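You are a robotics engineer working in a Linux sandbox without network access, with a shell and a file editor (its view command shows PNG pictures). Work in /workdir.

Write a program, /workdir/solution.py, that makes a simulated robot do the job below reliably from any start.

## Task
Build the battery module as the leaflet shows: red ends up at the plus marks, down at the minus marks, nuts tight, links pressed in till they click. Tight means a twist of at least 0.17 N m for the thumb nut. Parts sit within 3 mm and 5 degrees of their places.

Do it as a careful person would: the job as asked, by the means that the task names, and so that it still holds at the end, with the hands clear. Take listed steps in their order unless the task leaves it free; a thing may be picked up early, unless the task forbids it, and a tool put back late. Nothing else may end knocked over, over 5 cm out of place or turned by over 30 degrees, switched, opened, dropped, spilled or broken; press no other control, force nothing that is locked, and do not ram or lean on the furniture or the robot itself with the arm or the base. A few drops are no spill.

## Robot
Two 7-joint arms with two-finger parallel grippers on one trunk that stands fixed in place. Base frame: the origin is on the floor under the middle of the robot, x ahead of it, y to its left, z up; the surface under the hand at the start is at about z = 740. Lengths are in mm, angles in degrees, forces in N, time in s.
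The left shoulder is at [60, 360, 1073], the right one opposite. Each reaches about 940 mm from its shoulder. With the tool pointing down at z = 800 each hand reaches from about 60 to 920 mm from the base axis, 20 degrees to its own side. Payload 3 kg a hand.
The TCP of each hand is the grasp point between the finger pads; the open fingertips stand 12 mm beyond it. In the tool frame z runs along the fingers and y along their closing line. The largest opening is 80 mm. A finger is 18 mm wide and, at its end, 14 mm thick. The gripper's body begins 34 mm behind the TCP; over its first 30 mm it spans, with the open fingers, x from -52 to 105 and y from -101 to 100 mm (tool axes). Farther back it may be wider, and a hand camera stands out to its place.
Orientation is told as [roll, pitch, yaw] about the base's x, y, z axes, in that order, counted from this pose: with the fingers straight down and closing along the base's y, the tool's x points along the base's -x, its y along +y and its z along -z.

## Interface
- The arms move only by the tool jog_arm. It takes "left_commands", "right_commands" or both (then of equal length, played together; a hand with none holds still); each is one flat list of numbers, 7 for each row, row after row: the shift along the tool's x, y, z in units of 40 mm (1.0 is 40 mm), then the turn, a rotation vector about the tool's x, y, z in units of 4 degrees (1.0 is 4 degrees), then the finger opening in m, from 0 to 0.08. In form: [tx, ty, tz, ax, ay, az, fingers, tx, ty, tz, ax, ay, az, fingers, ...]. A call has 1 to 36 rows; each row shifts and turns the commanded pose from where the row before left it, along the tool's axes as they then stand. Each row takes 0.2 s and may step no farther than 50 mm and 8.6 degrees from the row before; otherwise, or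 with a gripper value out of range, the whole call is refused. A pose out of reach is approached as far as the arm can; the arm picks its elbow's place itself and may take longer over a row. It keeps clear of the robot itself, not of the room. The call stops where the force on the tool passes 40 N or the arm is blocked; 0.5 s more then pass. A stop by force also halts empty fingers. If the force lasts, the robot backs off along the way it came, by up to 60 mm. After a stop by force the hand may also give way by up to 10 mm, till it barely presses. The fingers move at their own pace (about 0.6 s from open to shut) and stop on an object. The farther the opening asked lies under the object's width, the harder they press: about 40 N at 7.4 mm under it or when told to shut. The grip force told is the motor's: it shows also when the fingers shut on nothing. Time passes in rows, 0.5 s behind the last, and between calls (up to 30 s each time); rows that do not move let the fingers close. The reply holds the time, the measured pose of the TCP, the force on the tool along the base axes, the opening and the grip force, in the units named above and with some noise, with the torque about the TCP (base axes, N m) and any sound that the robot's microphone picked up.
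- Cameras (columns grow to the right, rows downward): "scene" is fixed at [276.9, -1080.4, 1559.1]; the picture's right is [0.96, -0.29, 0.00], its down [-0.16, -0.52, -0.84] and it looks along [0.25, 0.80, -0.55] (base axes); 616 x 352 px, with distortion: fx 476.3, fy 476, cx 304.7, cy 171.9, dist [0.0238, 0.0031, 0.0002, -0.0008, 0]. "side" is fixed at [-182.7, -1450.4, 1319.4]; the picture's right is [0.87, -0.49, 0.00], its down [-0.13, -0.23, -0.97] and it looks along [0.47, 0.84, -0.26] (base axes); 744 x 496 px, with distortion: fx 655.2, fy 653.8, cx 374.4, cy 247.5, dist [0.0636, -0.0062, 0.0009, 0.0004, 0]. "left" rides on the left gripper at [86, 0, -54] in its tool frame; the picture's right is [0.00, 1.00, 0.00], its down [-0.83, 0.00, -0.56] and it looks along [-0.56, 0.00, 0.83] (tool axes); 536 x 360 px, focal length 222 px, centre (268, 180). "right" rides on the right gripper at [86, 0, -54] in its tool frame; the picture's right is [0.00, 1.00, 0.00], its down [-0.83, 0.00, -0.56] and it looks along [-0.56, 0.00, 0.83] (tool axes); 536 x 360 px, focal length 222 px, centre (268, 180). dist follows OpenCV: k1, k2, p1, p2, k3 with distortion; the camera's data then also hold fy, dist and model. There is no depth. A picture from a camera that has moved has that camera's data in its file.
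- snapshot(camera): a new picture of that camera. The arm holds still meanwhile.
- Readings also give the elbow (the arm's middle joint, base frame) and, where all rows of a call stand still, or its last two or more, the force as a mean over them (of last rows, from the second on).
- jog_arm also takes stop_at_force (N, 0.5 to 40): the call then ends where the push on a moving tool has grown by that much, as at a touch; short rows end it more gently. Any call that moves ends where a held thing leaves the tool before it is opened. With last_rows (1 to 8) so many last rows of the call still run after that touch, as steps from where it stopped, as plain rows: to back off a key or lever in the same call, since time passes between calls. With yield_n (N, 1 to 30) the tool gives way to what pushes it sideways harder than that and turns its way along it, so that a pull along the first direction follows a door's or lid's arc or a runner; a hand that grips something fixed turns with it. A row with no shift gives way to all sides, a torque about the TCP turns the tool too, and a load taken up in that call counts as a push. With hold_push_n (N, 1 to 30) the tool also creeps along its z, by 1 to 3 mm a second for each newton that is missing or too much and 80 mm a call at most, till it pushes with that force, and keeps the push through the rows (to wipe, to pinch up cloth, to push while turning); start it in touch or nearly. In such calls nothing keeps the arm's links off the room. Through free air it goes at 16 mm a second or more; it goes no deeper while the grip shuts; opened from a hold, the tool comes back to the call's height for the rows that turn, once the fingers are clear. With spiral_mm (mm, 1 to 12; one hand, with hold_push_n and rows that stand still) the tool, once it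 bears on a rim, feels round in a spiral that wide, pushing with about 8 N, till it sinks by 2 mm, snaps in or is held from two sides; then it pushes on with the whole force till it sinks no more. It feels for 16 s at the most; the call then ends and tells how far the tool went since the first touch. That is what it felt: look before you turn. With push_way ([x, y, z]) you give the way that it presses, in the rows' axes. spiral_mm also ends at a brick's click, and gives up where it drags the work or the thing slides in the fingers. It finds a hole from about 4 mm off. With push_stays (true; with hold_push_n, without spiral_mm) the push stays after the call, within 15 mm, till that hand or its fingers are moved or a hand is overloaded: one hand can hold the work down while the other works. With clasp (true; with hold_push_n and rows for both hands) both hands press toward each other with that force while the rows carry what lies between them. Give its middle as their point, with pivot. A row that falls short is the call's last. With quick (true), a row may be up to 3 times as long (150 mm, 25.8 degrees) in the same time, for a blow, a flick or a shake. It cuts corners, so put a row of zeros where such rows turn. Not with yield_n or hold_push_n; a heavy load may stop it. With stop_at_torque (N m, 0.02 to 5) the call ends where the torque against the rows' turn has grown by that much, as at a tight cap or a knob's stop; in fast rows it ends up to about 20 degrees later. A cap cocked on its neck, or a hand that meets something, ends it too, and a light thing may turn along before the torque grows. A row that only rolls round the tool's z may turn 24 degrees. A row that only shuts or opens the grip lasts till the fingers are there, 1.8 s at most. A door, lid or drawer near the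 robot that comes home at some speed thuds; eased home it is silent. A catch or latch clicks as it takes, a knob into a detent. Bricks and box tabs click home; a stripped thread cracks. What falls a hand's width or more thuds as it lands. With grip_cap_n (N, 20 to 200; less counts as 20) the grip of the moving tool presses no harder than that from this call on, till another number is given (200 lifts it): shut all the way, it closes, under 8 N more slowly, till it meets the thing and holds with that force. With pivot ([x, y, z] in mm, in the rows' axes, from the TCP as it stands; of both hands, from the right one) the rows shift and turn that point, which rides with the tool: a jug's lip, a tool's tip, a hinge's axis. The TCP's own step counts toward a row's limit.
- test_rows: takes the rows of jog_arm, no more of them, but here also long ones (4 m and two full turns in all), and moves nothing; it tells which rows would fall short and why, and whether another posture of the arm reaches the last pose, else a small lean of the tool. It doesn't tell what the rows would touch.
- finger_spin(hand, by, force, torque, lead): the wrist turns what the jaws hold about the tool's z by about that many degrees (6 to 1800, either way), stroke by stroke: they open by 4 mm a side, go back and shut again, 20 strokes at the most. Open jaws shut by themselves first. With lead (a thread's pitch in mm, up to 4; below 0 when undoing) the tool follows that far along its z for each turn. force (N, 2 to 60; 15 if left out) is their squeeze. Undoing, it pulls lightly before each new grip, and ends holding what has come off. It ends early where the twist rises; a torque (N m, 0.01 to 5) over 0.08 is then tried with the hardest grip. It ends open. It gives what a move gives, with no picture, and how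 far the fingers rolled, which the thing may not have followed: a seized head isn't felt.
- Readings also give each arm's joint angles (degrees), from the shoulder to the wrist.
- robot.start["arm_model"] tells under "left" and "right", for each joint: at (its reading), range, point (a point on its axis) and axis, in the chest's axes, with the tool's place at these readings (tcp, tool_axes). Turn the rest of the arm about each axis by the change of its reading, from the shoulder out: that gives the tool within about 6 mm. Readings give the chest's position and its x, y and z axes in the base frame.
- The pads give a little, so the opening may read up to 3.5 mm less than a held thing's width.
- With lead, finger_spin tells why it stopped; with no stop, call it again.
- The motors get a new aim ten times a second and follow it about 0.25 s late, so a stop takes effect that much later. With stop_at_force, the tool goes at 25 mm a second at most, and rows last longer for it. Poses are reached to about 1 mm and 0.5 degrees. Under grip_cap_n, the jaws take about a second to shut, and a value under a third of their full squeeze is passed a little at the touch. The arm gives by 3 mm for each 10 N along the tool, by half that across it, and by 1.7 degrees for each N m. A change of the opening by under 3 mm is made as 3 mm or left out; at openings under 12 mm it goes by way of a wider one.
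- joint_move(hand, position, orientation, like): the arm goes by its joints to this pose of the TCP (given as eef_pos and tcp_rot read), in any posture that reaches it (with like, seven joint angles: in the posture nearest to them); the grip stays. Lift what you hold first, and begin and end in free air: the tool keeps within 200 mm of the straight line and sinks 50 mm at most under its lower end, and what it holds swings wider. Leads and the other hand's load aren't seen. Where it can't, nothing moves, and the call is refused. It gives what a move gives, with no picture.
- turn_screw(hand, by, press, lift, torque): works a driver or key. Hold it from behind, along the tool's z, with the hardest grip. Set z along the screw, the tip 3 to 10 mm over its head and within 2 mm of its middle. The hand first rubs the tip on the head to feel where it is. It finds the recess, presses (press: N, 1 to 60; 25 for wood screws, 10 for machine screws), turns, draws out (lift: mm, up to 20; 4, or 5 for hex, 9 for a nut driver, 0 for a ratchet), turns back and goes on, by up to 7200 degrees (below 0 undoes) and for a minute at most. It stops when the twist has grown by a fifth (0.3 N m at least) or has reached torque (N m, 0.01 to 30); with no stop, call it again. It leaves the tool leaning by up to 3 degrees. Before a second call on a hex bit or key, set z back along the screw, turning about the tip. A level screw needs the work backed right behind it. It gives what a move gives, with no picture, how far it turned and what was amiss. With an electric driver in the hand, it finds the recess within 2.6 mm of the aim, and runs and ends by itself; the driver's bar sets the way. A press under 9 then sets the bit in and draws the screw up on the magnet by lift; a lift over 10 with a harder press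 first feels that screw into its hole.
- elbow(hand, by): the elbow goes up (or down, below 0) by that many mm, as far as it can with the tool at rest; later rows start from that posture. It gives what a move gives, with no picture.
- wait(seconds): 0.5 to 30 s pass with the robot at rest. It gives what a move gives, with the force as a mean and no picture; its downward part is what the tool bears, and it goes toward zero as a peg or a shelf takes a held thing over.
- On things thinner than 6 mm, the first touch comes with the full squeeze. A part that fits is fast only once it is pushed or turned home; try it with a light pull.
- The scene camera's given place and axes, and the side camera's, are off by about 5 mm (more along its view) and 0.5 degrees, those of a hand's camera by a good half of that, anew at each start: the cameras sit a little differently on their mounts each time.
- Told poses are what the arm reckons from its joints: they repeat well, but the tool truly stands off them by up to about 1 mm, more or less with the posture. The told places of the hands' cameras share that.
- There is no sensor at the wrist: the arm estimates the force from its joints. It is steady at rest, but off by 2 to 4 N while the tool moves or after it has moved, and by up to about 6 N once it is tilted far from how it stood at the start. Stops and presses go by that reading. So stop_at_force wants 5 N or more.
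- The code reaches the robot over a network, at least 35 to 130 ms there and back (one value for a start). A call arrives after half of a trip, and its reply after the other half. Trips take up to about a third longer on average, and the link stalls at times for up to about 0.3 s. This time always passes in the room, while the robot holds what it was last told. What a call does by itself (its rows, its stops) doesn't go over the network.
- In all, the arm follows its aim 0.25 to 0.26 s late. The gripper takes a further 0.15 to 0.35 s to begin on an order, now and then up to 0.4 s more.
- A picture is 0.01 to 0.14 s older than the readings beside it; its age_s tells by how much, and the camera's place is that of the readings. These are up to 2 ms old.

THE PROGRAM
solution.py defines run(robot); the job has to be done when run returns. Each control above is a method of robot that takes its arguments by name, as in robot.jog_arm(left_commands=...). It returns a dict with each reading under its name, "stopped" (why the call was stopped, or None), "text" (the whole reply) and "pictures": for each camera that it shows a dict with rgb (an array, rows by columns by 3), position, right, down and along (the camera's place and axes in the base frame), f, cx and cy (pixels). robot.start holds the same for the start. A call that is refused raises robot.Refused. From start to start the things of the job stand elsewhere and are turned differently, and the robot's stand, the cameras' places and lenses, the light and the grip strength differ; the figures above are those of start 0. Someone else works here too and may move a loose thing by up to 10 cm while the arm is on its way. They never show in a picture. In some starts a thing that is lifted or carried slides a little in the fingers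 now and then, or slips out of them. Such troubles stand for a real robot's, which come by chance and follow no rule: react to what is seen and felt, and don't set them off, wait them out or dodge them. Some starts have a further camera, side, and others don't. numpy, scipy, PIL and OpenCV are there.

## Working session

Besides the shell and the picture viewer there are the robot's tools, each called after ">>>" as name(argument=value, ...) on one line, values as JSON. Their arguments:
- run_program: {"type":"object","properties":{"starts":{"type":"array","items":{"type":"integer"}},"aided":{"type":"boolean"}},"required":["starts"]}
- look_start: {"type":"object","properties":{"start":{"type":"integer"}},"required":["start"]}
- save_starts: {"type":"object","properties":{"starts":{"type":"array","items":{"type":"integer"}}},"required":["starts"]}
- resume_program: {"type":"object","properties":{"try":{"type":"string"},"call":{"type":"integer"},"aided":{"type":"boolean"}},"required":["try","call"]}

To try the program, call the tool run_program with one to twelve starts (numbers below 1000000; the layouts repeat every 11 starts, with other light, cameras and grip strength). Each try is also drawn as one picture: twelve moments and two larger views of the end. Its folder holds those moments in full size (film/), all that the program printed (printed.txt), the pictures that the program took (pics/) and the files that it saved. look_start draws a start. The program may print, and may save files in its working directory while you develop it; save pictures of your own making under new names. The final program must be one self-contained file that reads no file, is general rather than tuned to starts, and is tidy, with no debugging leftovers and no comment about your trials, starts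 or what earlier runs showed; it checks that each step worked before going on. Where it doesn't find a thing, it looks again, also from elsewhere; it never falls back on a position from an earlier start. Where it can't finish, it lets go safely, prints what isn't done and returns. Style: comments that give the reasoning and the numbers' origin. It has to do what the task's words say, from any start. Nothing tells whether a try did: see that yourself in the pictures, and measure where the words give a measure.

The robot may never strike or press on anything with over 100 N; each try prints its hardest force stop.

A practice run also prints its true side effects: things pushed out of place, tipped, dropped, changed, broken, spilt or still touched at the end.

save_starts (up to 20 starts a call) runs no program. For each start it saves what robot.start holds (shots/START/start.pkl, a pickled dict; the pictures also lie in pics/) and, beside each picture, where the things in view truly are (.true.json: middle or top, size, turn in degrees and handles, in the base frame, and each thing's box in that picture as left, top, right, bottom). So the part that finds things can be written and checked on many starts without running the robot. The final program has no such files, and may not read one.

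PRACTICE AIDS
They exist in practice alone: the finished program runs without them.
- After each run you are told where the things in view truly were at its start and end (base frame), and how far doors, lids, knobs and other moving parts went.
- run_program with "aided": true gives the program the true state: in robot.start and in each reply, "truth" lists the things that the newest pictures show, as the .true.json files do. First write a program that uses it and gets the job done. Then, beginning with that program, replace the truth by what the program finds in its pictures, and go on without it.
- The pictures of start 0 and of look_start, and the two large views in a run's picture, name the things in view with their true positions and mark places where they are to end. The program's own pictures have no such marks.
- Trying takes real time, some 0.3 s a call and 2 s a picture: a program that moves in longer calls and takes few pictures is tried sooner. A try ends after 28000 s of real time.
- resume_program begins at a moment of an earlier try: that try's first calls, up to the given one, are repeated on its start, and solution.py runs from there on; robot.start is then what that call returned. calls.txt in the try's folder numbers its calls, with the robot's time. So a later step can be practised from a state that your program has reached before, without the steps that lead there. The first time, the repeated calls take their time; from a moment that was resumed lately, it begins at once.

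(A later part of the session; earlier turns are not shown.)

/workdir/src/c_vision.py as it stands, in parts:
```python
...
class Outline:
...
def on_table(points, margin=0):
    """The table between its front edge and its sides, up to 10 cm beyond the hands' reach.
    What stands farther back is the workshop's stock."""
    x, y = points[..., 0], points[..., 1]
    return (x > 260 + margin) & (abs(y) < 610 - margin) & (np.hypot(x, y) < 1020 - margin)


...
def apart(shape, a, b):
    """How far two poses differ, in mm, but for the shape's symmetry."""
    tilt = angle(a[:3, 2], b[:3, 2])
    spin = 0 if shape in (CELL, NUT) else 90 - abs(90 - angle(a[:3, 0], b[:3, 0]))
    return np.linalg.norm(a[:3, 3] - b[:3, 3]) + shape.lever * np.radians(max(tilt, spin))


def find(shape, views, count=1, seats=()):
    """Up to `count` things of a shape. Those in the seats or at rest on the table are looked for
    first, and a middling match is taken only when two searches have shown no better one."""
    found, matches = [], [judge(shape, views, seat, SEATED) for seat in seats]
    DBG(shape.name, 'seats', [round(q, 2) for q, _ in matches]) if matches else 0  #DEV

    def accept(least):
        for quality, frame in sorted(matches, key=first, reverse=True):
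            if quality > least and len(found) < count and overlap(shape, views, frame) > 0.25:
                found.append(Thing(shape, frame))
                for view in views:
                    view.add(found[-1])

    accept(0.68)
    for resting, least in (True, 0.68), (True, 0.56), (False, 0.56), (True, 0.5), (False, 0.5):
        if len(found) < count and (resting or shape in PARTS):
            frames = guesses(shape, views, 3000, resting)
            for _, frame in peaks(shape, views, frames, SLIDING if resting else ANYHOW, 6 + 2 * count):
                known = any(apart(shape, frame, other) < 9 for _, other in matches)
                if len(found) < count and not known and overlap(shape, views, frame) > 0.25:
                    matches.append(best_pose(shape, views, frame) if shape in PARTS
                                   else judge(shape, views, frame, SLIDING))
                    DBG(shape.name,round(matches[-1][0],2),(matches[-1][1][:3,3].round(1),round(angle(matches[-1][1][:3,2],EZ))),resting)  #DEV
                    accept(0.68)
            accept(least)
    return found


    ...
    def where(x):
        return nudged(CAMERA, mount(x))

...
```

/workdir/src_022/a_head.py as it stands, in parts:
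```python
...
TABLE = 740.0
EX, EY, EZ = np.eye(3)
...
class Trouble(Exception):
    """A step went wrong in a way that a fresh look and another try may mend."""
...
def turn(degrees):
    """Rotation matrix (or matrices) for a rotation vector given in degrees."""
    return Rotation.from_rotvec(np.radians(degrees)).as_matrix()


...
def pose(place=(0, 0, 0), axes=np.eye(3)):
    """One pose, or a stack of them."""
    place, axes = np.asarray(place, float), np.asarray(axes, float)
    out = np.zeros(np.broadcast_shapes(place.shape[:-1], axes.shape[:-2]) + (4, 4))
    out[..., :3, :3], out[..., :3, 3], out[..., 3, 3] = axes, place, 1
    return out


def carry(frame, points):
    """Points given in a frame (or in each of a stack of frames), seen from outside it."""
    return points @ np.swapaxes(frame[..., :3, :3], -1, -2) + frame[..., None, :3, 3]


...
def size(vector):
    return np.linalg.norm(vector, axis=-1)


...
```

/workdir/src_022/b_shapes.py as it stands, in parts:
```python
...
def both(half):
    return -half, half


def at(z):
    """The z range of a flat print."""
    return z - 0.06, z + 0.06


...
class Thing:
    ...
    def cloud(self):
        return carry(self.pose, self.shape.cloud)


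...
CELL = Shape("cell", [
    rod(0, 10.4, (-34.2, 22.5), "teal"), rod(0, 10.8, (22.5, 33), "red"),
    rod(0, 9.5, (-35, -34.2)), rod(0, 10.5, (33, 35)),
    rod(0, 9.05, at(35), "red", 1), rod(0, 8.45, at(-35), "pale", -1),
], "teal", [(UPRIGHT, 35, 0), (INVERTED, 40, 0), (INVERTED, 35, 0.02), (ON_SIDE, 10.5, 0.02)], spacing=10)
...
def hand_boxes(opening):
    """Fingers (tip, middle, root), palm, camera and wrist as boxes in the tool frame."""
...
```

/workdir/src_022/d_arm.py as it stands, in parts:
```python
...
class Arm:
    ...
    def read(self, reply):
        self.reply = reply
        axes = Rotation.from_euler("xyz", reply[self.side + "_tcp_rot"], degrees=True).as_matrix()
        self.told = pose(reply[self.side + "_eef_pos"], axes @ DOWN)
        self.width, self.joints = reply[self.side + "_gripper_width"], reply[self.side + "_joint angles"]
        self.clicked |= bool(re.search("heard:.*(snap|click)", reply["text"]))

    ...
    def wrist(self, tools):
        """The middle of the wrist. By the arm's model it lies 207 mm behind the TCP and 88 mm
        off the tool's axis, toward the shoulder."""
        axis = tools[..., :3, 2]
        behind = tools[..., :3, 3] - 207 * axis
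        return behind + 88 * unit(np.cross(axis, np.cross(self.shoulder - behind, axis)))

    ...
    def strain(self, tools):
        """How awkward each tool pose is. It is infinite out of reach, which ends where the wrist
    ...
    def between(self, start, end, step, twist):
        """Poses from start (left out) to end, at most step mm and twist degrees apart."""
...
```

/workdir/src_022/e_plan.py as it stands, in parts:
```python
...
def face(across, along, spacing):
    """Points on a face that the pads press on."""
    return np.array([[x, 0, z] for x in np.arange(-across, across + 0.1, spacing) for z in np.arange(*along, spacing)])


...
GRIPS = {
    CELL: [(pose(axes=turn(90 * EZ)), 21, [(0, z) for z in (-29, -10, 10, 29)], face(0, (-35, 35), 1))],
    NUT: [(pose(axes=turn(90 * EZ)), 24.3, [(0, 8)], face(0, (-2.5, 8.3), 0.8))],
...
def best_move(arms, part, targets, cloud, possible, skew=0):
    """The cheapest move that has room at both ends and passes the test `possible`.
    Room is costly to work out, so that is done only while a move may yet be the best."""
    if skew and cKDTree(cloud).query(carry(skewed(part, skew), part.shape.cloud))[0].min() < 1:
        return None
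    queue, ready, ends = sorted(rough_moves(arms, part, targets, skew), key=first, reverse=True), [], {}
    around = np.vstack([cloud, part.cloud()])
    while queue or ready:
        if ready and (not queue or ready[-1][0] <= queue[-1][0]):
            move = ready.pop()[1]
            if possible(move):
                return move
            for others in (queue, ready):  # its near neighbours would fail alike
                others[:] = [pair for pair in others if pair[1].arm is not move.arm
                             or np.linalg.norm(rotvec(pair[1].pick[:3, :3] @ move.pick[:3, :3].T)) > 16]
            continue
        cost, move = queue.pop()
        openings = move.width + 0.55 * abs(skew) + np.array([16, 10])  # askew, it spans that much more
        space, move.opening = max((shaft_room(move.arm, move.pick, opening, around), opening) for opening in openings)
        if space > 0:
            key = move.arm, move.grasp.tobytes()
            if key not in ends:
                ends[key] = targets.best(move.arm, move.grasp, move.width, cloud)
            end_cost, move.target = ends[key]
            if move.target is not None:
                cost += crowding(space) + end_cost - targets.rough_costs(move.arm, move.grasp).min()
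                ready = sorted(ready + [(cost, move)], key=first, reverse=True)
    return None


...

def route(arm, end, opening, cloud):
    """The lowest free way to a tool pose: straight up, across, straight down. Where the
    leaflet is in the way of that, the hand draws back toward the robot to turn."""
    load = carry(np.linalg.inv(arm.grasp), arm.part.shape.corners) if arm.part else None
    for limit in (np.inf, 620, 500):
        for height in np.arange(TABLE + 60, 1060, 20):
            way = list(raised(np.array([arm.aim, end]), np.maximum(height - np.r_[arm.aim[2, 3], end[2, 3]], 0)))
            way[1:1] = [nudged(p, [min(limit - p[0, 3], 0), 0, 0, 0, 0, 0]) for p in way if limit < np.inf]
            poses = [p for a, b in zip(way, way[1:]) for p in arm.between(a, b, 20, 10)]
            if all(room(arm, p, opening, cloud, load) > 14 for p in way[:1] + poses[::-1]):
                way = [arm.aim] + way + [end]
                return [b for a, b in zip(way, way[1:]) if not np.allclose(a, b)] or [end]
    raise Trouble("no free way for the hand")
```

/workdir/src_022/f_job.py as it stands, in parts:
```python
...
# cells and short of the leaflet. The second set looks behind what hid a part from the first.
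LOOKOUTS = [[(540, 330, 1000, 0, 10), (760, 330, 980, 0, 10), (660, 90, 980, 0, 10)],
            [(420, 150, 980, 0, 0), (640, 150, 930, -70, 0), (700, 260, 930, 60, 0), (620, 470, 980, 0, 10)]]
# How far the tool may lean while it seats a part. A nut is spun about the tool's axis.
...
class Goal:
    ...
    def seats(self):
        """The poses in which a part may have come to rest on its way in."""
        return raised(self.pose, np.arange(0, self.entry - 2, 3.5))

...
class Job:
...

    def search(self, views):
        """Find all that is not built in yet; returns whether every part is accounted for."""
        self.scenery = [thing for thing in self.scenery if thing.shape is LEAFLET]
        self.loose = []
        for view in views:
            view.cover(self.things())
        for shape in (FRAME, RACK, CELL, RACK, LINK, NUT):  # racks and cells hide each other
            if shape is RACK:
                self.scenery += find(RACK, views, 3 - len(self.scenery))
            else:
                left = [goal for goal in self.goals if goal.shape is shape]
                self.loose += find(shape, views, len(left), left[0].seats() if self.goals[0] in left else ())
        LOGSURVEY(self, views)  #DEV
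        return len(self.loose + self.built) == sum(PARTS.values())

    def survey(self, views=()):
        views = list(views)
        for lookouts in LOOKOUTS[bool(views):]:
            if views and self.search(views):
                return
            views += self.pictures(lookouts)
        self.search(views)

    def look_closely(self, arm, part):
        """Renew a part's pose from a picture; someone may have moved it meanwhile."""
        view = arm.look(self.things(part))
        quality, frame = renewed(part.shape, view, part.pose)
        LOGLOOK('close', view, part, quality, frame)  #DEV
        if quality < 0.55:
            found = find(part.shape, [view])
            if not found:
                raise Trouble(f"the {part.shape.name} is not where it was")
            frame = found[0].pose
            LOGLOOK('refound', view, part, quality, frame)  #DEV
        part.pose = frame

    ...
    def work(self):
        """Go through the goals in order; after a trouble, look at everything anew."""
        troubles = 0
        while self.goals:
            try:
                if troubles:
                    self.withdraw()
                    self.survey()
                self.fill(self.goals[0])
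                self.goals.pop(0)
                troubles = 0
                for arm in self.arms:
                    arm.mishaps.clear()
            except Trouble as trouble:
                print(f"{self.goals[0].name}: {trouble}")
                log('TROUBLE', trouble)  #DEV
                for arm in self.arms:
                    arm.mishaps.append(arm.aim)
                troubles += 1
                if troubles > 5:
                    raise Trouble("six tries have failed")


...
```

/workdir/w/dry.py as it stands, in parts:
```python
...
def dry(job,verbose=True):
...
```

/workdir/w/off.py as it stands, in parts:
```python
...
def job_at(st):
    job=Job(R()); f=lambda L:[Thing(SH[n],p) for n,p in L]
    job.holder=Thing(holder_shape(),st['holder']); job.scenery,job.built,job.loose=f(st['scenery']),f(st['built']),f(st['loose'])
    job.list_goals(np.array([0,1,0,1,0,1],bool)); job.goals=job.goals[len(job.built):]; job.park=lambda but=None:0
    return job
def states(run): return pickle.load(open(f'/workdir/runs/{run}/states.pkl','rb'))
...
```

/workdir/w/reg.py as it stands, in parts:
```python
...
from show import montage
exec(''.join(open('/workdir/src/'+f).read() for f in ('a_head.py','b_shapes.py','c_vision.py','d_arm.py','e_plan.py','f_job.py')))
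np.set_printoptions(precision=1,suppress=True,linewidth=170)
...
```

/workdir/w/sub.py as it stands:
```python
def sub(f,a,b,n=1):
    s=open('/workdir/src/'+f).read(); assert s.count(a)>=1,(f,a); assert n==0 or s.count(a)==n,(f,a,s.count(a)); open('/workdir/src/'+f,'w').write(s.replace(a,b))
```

```bash
cd /workdir && export OMP_NUM_THREADS=1 OPENBLAS_NUM_THREADS=1 && python3 - <<'EOF'
import sys; sys.path.insert(0,'w')
from sub import sub
sub('f_job.py','''LOOKOUTS = [[(540, 330, 1000, 0, 10), (760, 330, 980, 0, 10), (660, 90, 980, 0, 10)],
            [(420, 150, 980, 0, 0), (640, 150, 930, -70, 0), (700, 260, 930, 60, 0), (620, 470, 980, 0, 10)]]''',
'''LOOKOUTS = [[(520, 350, 1000, 0, 22), (760, 330, 980, 0, 10), (660, 90, 980, 0, 10), (500, 150, 1000, 0, 10)],
            [(420, 120, 980, 0, 20), (640, 150, 930, -70, 0), (700, 260, 930, 60, 0), (600, 470, 980, 0, 15)]]''')
sub('c_vision.py','''def find(shape, views, count=1, seats=()):''','''def find(shape, views, count=1, seats=(), least=0.5):''')
sub('c_vision.py','''    def accept(least):
        for quality, frame in sorted(matches, key=first, reverse=True):
            if quality > least and''','''    def accept(bar):
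        for quality, frame in sorted(matches, key=first, reverse=True):
            if quality > max(bar, least) and''')
sub('c_vision.py','''    for resting, least in (True, 0.68)''','''    for resting, bar in (True, 0.68)''')
sub('c_vision.py','''                    accept(0.68)
            accept(least)''','''                    accept(0.68)
            accept(bar)''')
sub('f_job.py','''    def search(self, views):''','''    def search(self, views, least=0.5):''')
sub('f_job.py','''                self.loose += find(shape, views, len(left), left[0].seats() if self.goals[0] in left else ())''',
'''                self.loose += find(shape, views, len(left), left[0].seats() if self.goals[0] in left else (), least)''')
sub('f_job.py','''            if views and self.search(views):''','''            if views and self.search(views, 0.62):''')
sub('f_job.py','''            if not found:
                raise Trouble(f"the {part.shape.name} is not where it was")
            frame = found[0].pose
''','''            if found:
                frame = found[0].pose
            elif quality < 0.35 or apart(part.shape, frame, part.pose) > 8:  # glare alone may halve the quality
                raise Trouble(f"the {part.shape.name} is not where it was")
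''')
sub('f_job.py','''                if troubles > 5:
                    raise Trouble("six tries have failed")''','''                if troubles == 10:
                    raise Trouble("ten tries have failed")''')
sub('e_plan.py','''    CELL: [(pose(axes=turn(90 * EZ)), 21, [(0, z) for z in (-29, -10, 10, 29)], face(0, (-35, 35), 1))],''',
'''    CELL: [(pose(axes=turn(90 * EZ)), 21, [(0, z) for z in (-29, -10, 10, 29)], face(0, (-35, 35), 1)),
           *((pose(axes=turn(way * EX)), 70, [(0, 0)], face(5, (-5, 6), 5)) for way in both(90))],''')
sub('e_plan.py','''        openings = move.width + 0.55 * abs(skew) + np.array([16, 10])  # askew, it spans that much more''',
'''        openings = np.minimum(move.width + 0.55 * abs(skew) + np.array([16, 10]), 80)  # askew, it spans more''')
sub('c_vision.py','''    return (x > 260 + margin) & (abs(y) < 610 - margin) & (np.hypot(x, y) < 1020 - margin)''',
'''    return (x > 260 + margin) & (y > margin - 610) & (y < 680 - margin) & (np.hypot(x, y) < 1020 - margin)''')
EOF
cat > w/t8.py <<'EOF'
exec(open('/workdir/w/off.py').read())
exec('def solve'+open('/workdir/w/rnd.py').read().split('def solve')[1].split("if __name__")[0])
for run in ARGS:
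    S=states(run); job=job_at(S[max(S)]); t=time.time()
    while job.goals[-1].shape is not CELL: job.goals.pop()
    try: dry(job)
    except Trouble as e: print(e)
    print(run,'%.0fs'%(time.time()-t),flush=True)
EOF
python3 w/t8.py 023_start41 023_start43 & python3 w/drop.py 18 38 164 184 190 l; wait
```

```text
18 ok cell built 4 at [100.  49.  10.] tilt 90 4 [] 4s
   !! cell 6 no cell can be taken
023_start41 6s
   !! cell 6 no cell can be taken
023_start43 6s
38 FAIL cell built 5 at [  85. -115.   10.] tilt 90 cell 6 no cell can be taken [] [769.7  49.9] 19s
164 FAIL cell built 0 at [141.  45.  10.] tilt 90 cell 6 no cell can be taken [] [769.8  50.2] 77s
184 ok cell built 0 at [127. 102.  10.] tilt 90 9 [] 8s
190 FAIL cell built 5 at [ 84. -42.  10.] tilt 90 cell 6 no cell can be taken [] [771.1  -0.2] 22s
```

```bash
cd /workdir && for f in runs/01[78]_start*/log.txt runs/02[23]_start*/log.txt; do grep -h "refound#\|close#" $f | python3 -c "
import sys,re,numpy as np
for l in sys.stdin:
    m=np.array([float(x) for x in re.search(r'moved \[([^\]]*)\]',l).group(1).split()])
    if np.linalg.norm(m)>7: print('$f'.split('/')[1],l.rstrip()[:130])
"; done
```

```text
017_start6  359.1   close#31 top frame q 0.94 [ 769.9 -355.2  747.1] tilt 0.4 yaw 93.7 moved [ 1.6 16.5 -0.4]
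017_start9   90.0   refound#12 link q 0.00 [759.8 -82.8 747.5] tilt 93.0 yaw 142.0 moved [ 5.2 61.8 -0.4]
017_start9   93.0   close#13 link q 0.62 [760.6 -54.9 744.8] tilt 102.8 yaw 142.5 moved [ 0.8 27.9 -2.7]
018_start14  300.7   refound#40 thumb nut q 0.00 [ 811.2 -248.8  759. ] tilt 110.5 yaw -105.6 moved [53.7 18.5 10.8]
018_start14  303.3   close#41 thumb nut q 0.83 [ 827.8 -247.1  748.3] tilt 0.7 yaw -143.7 moved [ 16.6   1.8 -10.6]
018_start17  300.1   close#30 top frame q 0.21 [ 771.2 -293.3  747.3] tilt 0.6 yaw 106.2 moved [ 4.8 78.6 -0.1]
022_start24  253.2   close#29 top frame q 0.60 [431.1  96.7 747.6] tilt 0.2 yaw -168.7 moved [-44.3   5.2   0.5]
022_start24  257.5   close#30 top frame q 0.95 [405.5  91.6 747.6] tilt 0.0 yaw 11.3 moved [-25.5  -5.1   0. ]
022_start25  604.6   close#65 top frame q 0.15 [544.6  66.4 747. ] tilt 0.2 yaw -156.6 moved [-12.4 -16.9  -0.3]
022_start25  604.6   refound#66 top frame q 0.15 [611.1  11.  747.5] tilt 0.1 yaw -103.5 moved [ 54.1 -72.4   0.2]
022_start26  831.6   close#51 link q 0.18 [ 631.8 -344.8  747.7] tilt 92.9 yaw -35.0 moved [ 11.4 -25.2   0.1]
022_start26  831.6   refound#52 link q 0.18 [ 645.3 -364.5  747.6] tilt 93.0 yaw 88.9 moved [ 24.9 -44.9   0. ]
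022_start29  102.3   refound#12 link q 0.00 [792.5 -68.  747.6] tilt 93.4 yaw -158.3 moved [34.2 51.1  0. ]
023_start37 1278.2   close#88 link q 0.54 [ 628.4 -318.4  747.6] tilt 93.0 yaw 90.0 moved [ 8.3  0.1 -0.1]
023_start37 1293.1   close#91 link q 0.53 [ 628.6 -318.   747.6] tilt 93.0 yaw 90.1 moved [8.6 1.5 0.1]
023_start37 1312.2   close#94 link q 0.56 [ 628.1 -318.6  747.6] tilt 93.0 yaw 92.5 moved [ 8.1  1.2 -0.4]
023_start38  664.8   close#66 cell q 0.44 [601.  158.  768.5] tilt 81.4 yaw -114.6 moved [ 23.7 -16.4  18. ]
023_start38  664.8   refound#67 cell q 0.44 [640.2 148.6 750.5] tilt 89.8 yaw -114.1 moved [ 63.  -25.8  -0. ]
023_start40  187.3   close#18 top frame q 0.41 [701.3 -91.1 747.9] tilt 0.1 yaw -89.9 moved [  5.2 -10.4   1.5]
023_start47  298.9   refound#32 cell q 0.00 [980.3 343.3 750.3] tilt 90.2 yaw -109.3 moved [109.1  27.6  -0.2]
```

```bash
cd /workdir && export OMP_NUM_THREADS=1 OPENBLAS_NUM_THREADS=1 && python3 - <<'EOF'
import sys; sys.path.insert(0,'w')
from sub import sub
s=open('src/e_plan.py').read()
i=s.index('def route(')
s=s[:i]+'''class Relief:
    """How high a hand must pass over the table, to keep 14 mm or more from all that stands there.
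    The map has squares of 10 mm, and each takes the greatest height within two of them."""

    def __init__(self, arm, opening, cloud):
        heights = np.full((200, 200), TABLE)
        np.maximum.at(heights, self.squares(cloud), cloud[:, 2])
        self.heights = 14 + cv2.dilate(heights, np.uint8(np.hypot(*np.mgrid[-2:3, -2:3]) < 2.5))
        boxes = list(hand_boxes(opening))
        if arm.part:
            boxes.append(bounds(carry(np.linalg.inv(arm.grasp), arm.part.shape.corners)))
        self.arm, self.hand = arm, np.vstack([lattice(box, 22) for box in boxes])
        ball = lattice([both(WRIST)] * 3, 20)
        self.ball = ball[abs(size(ball) - WRIST + 10) < 10]

    @staticmethod
    def squares(points):
        return tuple(np.clip(points[..., k] / 10 + shift, 0, 199).astype(int) for k, shift in enumerate((0, 100)))

    def lack(self, tools):
        """By how much each tool pose must rise."""
        points = np.hstack([carry(tools, self.hand), self.arm.wrist(tools)[:, None] + self.ball])
        return np.maximum(self.heights[self.squares(points)] - points[..., 2], 0).max(1)


def route(arm, end, opening, cloud):
    """A free way to a tool pose: straight up, along a line or a bow, and straight down. The empty
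    hand takes the shortest. A load is carried low, as by a careful person, and so rather round a
    tall thing than over it: the higher a part falls from, the farther it rolls."""
    relief, start, best = Relief(arm, opening, cloud), arm.aim, (np.inf, None)
    bows = [far * turn(way * EZ)[0] for far in (30, 60, 100, 150, 220) for way in range(0, 360, 30)]
    for bow in [np.zeros(3)] + bows:
        tools = np.array([start] + arm.between(start, end, 25, 8, bow))
        needed = tools[:, 2, 3] + relief.lack(tools)
        # Each height is reached a step early, on a slope of 45 degrees, for the arm cuts corners.
        steps = np.arange(len(tools))
        heights = np.max(needed - 25 * np.maximum(abs(steps - steps[:, None]) - 1, 0), 1)
        tools[:, 2, 3] = np.where(needed > tools[:, 2, 3], heights, np.maximum(heights - 25, tools[:, 2, 3]))
        way = np.array([start, *tools, end])
        lengths, over = size(np.diff(way[:, :3, 3], axis=0)), (way[1:, 2, 3] + way[:-1, 2, 3]) / 2 - TABLE
        cost = lengths @ (over / 100) ** (2 if arm.part else 0)
        if heights.max() < 1080 and (not bow.any() or np.isfinite(arm.strain(tools[1:-1])).all()):
            best = min(best, (cost, way), key=first)
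            if not arm.part and not bow.any() and heights.max() < TABLE + 200:
                break
    if best[1] is None:
        raise Trouble("no free way for the hand")
    return [b for a, b in zip(best[1], best[1][1:]) if not np.allclose(a, b)] or [end]
'''
open('src/e_plan.py','w').write(s)
EOF
sed -n '/def between/,/count += 1/p' src/d_arm.py; grep -n "between(" src/*.py w/tail_drop.py
```

```text
    def between(self, start, end, step, twist):
        """Poses from start (left out) to end, at most step mm and twist degrees apart."""
        (lean0, yaw0), (lean1, yaw1) = self.wrist_angles(start), self.wrist_angles(end)
        sweep = np.hypot(yaw1 - yaw0, np.linalg.norm(lean1 - lean0))
        shift = end[:3, 3] - start[:3, 3]
        count = int(max(1, np.ceil(np.linalg.norm(shift) / step), np.ceil(sweep / twist)))
        while True:
            part = np.linspace(0, 1, count + 1)[:, None]
            axes = turn(lean0 + part * (lean1 - lean0)) @ turn((yaw0 + part * (yaw1 - yaw0)) * EZ) @ DOWN
            if np.linalg.norm(rotvec(axes[1:] @ axes[:-1].transpose(0, 2, 1)), axis=1).max() <= twist:
                return list(pose(start[:3, 3] + part * shift, axes)[1:])
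            count += 1
src/d_arm.py:110:    def between(self, start, end, step, twist):
src/d_arm.py:137:            poses += [start] * bool(poses) + self.between(start, end, step, twist)
src/d_arm.py:193:            poses += self.between(start, end, 1000, 45)
src/e_plan.py:253:        tools = np.array([start] + arm.between(start, end, 25, 8, bow))
w/tail_drop.py:13:            poses += [start] * bool(poses) + self.between(start, end, step, twist)
```

```bash
cd /workdir; ls; ls src w; wc -l src/*.py; cat w/build.sh
```

```text
__pycache__
log.txt
pics
runs
shots
solution.py
src
src_017
src_018
src_022
start0
w
src:
a_head.py
b_shapes.py
c_vision.py
d_arm.py
e_plan.py
f_job.py
rec.py
z_dev.py

w:
a.py
build.sh
cache.py
col.py
cov.py
d.py
dg.py
drop.py
drop_a.txt
drop_b.txt
drop_c.txt
drop_d.txt
dry.out
dry.py
e1.py
e2.py
e3.py
e4.py
e5.py
failsA
failsB
fit0.py
geo.py
kin.py
l1.txt
l2.txt
lib0.py
lib1.py
m.py
m0.png
m1.png
m2.png
map.py
o.png
o1.png
o2.png
off.py
p1.py
p2.py
p3.py
p4.py
p5.py
pf.py
r1.txt
r2.txt
rec.py
reg.out
reg.py
res.py
rnd.py
rnd1.txt
rndA.out
rndB.out
show.py
staged0.pkl
staged1.pkl
staged10.pkl
staged2.pkl
staged3.pkl
staged4.pkl
staged5.pkl
staged6.pkl
staged7.pkl
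staged8.pkl
staged9.pkl
sub.py
t.py
t1.py
t2.py
t3.py
t4.py
t5.py
t6.py
t7.py
t8.py
t_blk.py
tail.py
tail_drop.py
things0.pkl
things1.pkl
things10.pkl
things2.pkl
things3.pkl
things4.pkl
things5.pkl
things6.pkl
things7.pkl
things8.pkl
things9.pkl
travel.py
v.py
x1.py
x2.py
x3.py
x4.py
   87 src/a_head.py
  156 src/b_shapes.py
  520 src/c_vision.py
  199 src/d_arm.py
  268 src/e_plan.py
  480 src/f_job.py
   30 src/rec.py
  102 src/z_dev.py
 1842 total
#!/bin/bash
# build.sh dev|final [extra tail]
cd /workdir/src
if [ "$1" = final ]; then cat a_head.py b_shapes.py c_vision.py d_arm.py e_plan.py f_job.py | grep -v '#DEV$' > ../solution.py
else cat a_head.py b_shapes.py c_vision.py d_arm.py e_plan.py f_job.py z_dev.py $2 > ../solution.py; fi
python3 -m py_compile ../solution.py && wc -l ../solution.py
```

```bash
cd /workdir; cat src/a_head.py src/d_arm.py
```

```text
"""Build the battery module of the leaflet: cells, top frame, thumb nuts, links.

The hand cameras find every thing by fitting its measured shape to the pictures.
A part that does not lie ready for its place (on its side, or too far out) is first
set down upright on free table. Over its place, one picture shows both the part in
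the fingers and the holder, so that the errors of arm and camera cancel.
Lengths are in mm, angles in degrees; a pose is a 4 x 4 matrix in the base frame.
"""
import itertools
import re

import cv2
import numpy as np
from scipy.ndimage import map_coordinates
from scipy.spatial import cKDTree
from scipy.spatial.transform import Rotation

TABLE = 740.0
EX, EY, EZ = np.eye(3)
DOWN = np.diag([-1.0, 1.0, -1.0])  # the tool's axes at roll = pitch = yaw = 0


class Trouble(Exception):
    """A step went wrong in a way that a fresh look and another try may mend."""


# ---------------------------------------------------------------- geometry

def turn(degrees):
    """Rotation matrix (or matrices) for a rotation vector given in degrees."""
    return Rotation.from_rotvec(np.radians(degrees)).as_matrix()


def rotvec(matrix):
    return np.degrees(Rotation.from_matrix(matrix).as_rotvec())


def pose(place=(0, 0, 0), axes=np.eye(3)):
    """One pose, or a stack of them."""
    place, axes = np.asarray(place, float), np.asarray(axes, float)
    out = np.zeros(np.broadcast_shapes(place.shape[:-1], axes.shape[:-2]) + (4, 4))
    out[..., :3, :3], out[..., :3, 3], out[..., 3, 3] = axes, place, 1
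    return out


def carry(frame, points):
    """Points given in a frame (or in each of a stack of frames), seen from outside it."""
    return points @ np.swapaxes(frame[..., :3, :3], -1, -2) + frame[..., None, :3, 3]


def nudged(frame, change):
    """The pose shifted by change[:3] and turned about its own origin by change[3:]."""
    change = np.asarray(change, float)
    return pose(frame[..., :3, 3] + change[..., :3], turn(change[..., 3:]) @ frame[..., :3, :3])


def raised(frame, by):
    return pose(frame[..., :3, 3] + np.multiply.outer(by, EZ), frame[..., :3, :3])


def size(vector):
    return np.linalg.norm(vector, axis=-1)


def unit(vector):
    return vector / size(vector)[..., None]


def offset(a, b):
    """The shift and the turn from pose b to pose a. In its size a degree counts as a millimetre."""
    return np.r_[a[:3, 3] - b[:3, 3], rotvec(a[:3, :3] @ b[:3, :3].T)]


def angle(a, b):
    return np.degrees(np.arctan2(size(np.cross(a, b)), np.sum(a * b, -1)))


def swing(a, b):
    """Rotation vector of the shortest turn that takes direction a to direction b."""
    axis = np.cross(a, b)
    length = size(axis)[..., None]
    return np.where(length > 1e-9, axis / np.maximum(length, 1e-9), EX) * angle(a, b)[..., None]


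def tool_axes(yaw=0.0, pitch=0.0):
    return turn(np.multiply.outer(yaw, EZ)) @ turn(np.multiply.outer(pitch, EY)) @ DOWN


# ---------------------------------------------------------------- the arms

class Arm:
    """One arm, driven by absolute poses. The rows of jog_arm are relative to the
    commanded pose, which the robot does not tell, so it is tracked here as `aim`."""

    def __init__(self, robot, side):
        self.robot, self.side = robot, side
        self.sign = 1 if side == "left" else -1
        self.shoulder = np.array([60.0, 360.0 * self.sign, 1073.0])
        self.mount = np.zeros(6)  # how the camera sits off its told place
        self.bias = np.zeros(3)  # from the tool's place as a picture tells it to its true place
        self.lead = np.zeros(3)  # from the tool's reading to its place as a picture tells it
        self.table_colour = None
        self.part, self.grasp = None, None  # what it holds, and the tool's pose in that thing's frame
        self.clicked = False
        self.mishaps = []  # tool poses at which the present step has gone wrong
        self.read(robot.start)
        self.aim, self.opening = self.tool, 80.0
        self.home = pose([400, 430 * self.sign, 1050], DOWN)  # clear of the work and of the other arm

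    def read(self, reply):
        self.reply = reply
        axes = Rotation.from_euler("xyz", reply[self.side + "_tcp_rot"], degrees=True).as_matrix()
        self.told = pose(reply[self.side + "_eef_pos"], axes @ DOWN)
        self.width, self.joints = reply[self.side + "_gripper_width"], reply[self.side + "_joint angles"]
        self.clicked |= bool(re.search("heard:.*(snap|click)", reply["text"]))

    def call(self, control, **arguments):
        try:
            self.read(getattr(self.robot, control)(**arguments))
        except self.robot.Refused as refusal:
            raise Trouble(f"{control} is refused: {refusal}")
        return self.reply["stopped"]

    def miss(self, target):
        return offset(self.tool, target)

    @property
    def tool(self):
        return pose(self.told[:3, 3] + self.lead + self.bias, self.told[:3, :3])

    @property
    def load(self):
        """The pose of what it holds."""
        return self.tool @ np.linalg.inv(self.grasp)

    def correct(self, bias, views):
        """Take over the calibration: the views are of the arm at rest."""
        before = self.tool
        self.bias, self.lead = bias, np.median([view.lead for view in views], 0)
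        self.aim = self.tool @ np.linalg.inv(before) @ self.aim

    def look(self, things=()):
        view = View(self.robot.snapshot(camera=self.side)["pictures"][self.side], self)
        view.cover(things)
        return view

    def wrist(self, tools):
        """The middle of the wrist. By the arm's model it lies 207 mm behind the TCP and 88 mm
        off the tool's axis, toward the shoulder."""
        axis = tools[..., :3, 2]
        behind = tools[..., :3, 3] - 207 * axis
        return behind + 88 * unit(np.cross(axis, np.cross(self.shoulder - behind, axis)))

    def bend(self, tools):
        """By how much the tool stands steeper than the forearm, in the arm's upright plane. By the
        model the upper arm is 327 mm long, the forearm 393, and its axis is 12 degrees off its line."""
        inward = self.shoulder - self.wrist(tools)
        far, back = size(inward), -tools[..., :3, 2]
        forearm = np.arcsin(inward[..., 2] / far) + np.arccos(np.minimum((far ** 2 + 393 ** 2 - 327 ** 2) / (786 * far), 1))
        return np.degrees(np.arctan2(back[..., 2], np.sum(back * unit(inward * [1, 1, 0]), -1)) - forearm) - 12

    def last_joint(self, tools):
        """The last joint's angle from the middle of its range, which is 166 degrees each way."""
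        local = np.einsum("...i,...ij->...j", self.wrist(tools) - tools[..., :3, 3], tools[..., :3, :3])
        return (np.degrees(np.arctan2(local[..., 1], local[..., 0])) + 45 * self.sign + 180) % 360 - 180

    def middle_yaw(self, tools):
        """The yaw of an upright tool with the last joint at the middle of its range."""
        out = tools[..., :3, 3] - 207 * tools[..., :3, 2] - self.shoulder
        return np.degrees(np.arctan2(out[..., 1], out[..., 0])) - 45 * self.sign

    def wrist_angles(self, tools):
        """The tool's lean (a rotation vector) and its yaw. The yaw is counted like the last
        joint's angle, so a plain blend of two never crosses that joint's stop."""
        lean = swing(-EZ, tools[..., :3, 2])
        across = np.einsum("...ij,...j->...i", turn(-lean), tools[..., :3, 1])
        yaw = np.degrees(np.arctan2(-across[..., 0], across[..., 1]))
        near = self.middle_yaw(tools) + self.last_joint(tools)
        return lean, near + (yaw - near + 180) % 360 - 180

    def strain(self, tools):
        """How awkward each tool pose is. It is infinite out of reach, which ends where the wrist
        is 719 mm from the shoulder, and where a leaning tool would bend the wrist backward,
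        for the wrist then hangs below the hand and can touch the table."""
        stretch, twist = size(self.wrist(tools) - self.shoulder), abs(self.last_joint(tools))
        lean, bend = angle(tools[..., :3, 2], -EZ), self.bend(tools)
        crossing = -self.sign * (tools[..., 1, 3] - 207 * tools[..., 1, 2])  # into the other arm's half
        excesses = [(0.1, lean), (0.1, 25 - bend), (0.15, stretch - 660), (1, stretch - 705), (0.15, twist - 110),
                    (0.03, crossing)]
        for mishap in self.mishaps:  # the next try is to differ by some 60 mm or 45 degrees
            unlike = size(tools[..., :2, 3] - mishap[:2, 3]) / 60 + size(size(tools[..., :3, :3] - mishap[:3, :3]))
            excesses.append((12, 1.2 - unlike))
        cost = sum(weight * np.maximum(excess, 0) for weight, excess in excesses)
        possible = (stretch < 714) & (stretch > 280) & (twist < 158) & (crossing < 200) & (bend > np.minimum(lean - 25, 10))
        return np.where(possible, cost, np.inf)

    def between(self, start, end, step, twist):
        """Poses from start (left out) to end, at most step mm and twist degrees apart."""
        (lean0, yaw0), (lean1, yaw1) = self.wrist_angles(start), self.wrist_angles(end)
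        sweep = np.hypot(yaw1 - yaw0, np.linalg.norm(lean1 - lean0))
        shift = end[:3, 3] - start[:3, 3]
        count = int(max(1, np.ceil(np.linalg.norm(shift) / step), np.ceil(sweep / twist)))
        while True:
            part = np.linspace(0, 1, count + 1)[:, None]
            axes = turn(lean0 + part * (lean1 - lean0)) @ turn((yaw0 + part * (yaw1 - yaw0)) * EZ) @ DOWN
            if np.linalg.norm(rotvec(axes[1:] @ axes[:-1].transpose(0, 2, 1)), axis=1).max() <= twist:
                return list(pose(start[:3, 3] + part * shift, axes)[1:])
            count += 1

    def rows(self, poses):
        out = []
        for before, after in zip([self.aim] + poses, poses):
            change = np.linalg.inv(before) @ after
            out += [*change[:3, 3] / 40, *rotvec(change[:3, :3]) / 4, self.opening / 1000]
        return {self.side + "_commands": [float(value) for value in out]}

    def go(self, *way, opening=None, step=45, twist=8, rest=0, **options):
        """Move through the poses; returns why the robot stopped, or None."""
        if opening is not None:
            self.opening = float(np.clip(opening, 0, 80))
        poses = []
        for start, end in zip((self.aim,) + way, way):
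            # The arm trails its aim by a row, so a still row keeps it from cutting a corner.
            poses += [start] * bool(poses) + self.between(start, end, step, twist)
        poses += (poses[-1:] or [self.aim]) * rest
        for done in range(0, len(poses), 36):
            batch = poses[done:done + 36]
            stopped = self.call("jog_arm", **self.rows(batch), **options)
            self.aim = batch[-1]
            if way and not (stopped or options) and size(self.miss(self.aim)) > 2.5:  # stretched far, it is slow
                LOGGO(self, self.miss(self.aim), {})  #DEV
                stopped = self.call("jog_arm", **self.rows([self.aim] * 5))
            if stopped or size(self.miss(self.aim)) > 15:
                break
        miss = self.miss(self.aim)
        LOGGO(self, miss, options)  #DEV
        if stopped or "hold_push_n" in options:
            self.aim = self.tool
        elif way and self.reply[self.side + "_ft_force"][2] < 4.5:  # pressing, it keeps its aim
            # Half of a small miss is taken as an error of the tracked aim, half as joint friction.
            self.aim = nudged(self.aim, miss / 2) if size(miss) < 2.5 else self.tool
        if self.part and self.width < 5:
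            name, self.part = self.part.shape.name, None
            raise Trouble(f"the {name} slipped out of the fingers")
        return stopped

    def reach(self, *way, **options):
        """Move through free air, and make sure of having arrived."""
        stopped = self.go(*way, **options)
        if not stopped and 4 < size(self.miss(way[-1])) < 20:
            stopped = self.go(way[-1], **options)
        if stopped or size(self.miss(way[-1])) > 4:
            raise Trouble(f"the {self.side} arm did not get through: {stopped or 'it fell short'}")

    @property
    def contorted(self):
        """Whether the wrist is bent backward (joint 6) or rolled over (joint 5)."""
        return self.joints[5] < 0 or abs(self.joints[4]) > 115

    def push(self, force, *way, **options):
        """Press straight down with a force, at rest or along a way."""
        down = [float(value) for value in -self.tool[2, :3]]
        self.go(*way, rest=4, hold_push_n=force, push_way=down, **options)

    def unwind(self):
        """Long work leaves the joints near their stops; take up the plain posture for `home` again."""
        self.call("joint_move", hand=self.side, position=self.home[:3, 3].tolist(), orientation=[0, 0, 0],
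                  like=[-10, -35, 0, 155, 0, 60, -10])
        self.aim = self.tool

    def lift_elbow(self):
        """Left to itself the elbow drifts aside, and as the hand draws back it then swings out,
        as far as the wall. From its highest place it stays over the shoulder."""
        self.call("elbow", hand=self.side, by=300)
        log('    elbow', self.side, self.joints, self.reply[self.side + '_elbow'], self.miss(self.aim).round(1))  #DEV

    def reaches(self, way):
        poses = []
        for start, end in zip([self.aim] + way, way):
            poses += self.between(start, end, 1000, 45)
        try:
            text = self.robot.test_rows(**self.rows(poses))["text"]
        except self.robot.Refused:
            return False
        log('   test_rows', text[:300]) if "every row is in reach" not in text else 0  #DEV
        return "every row is in reach" in text
```

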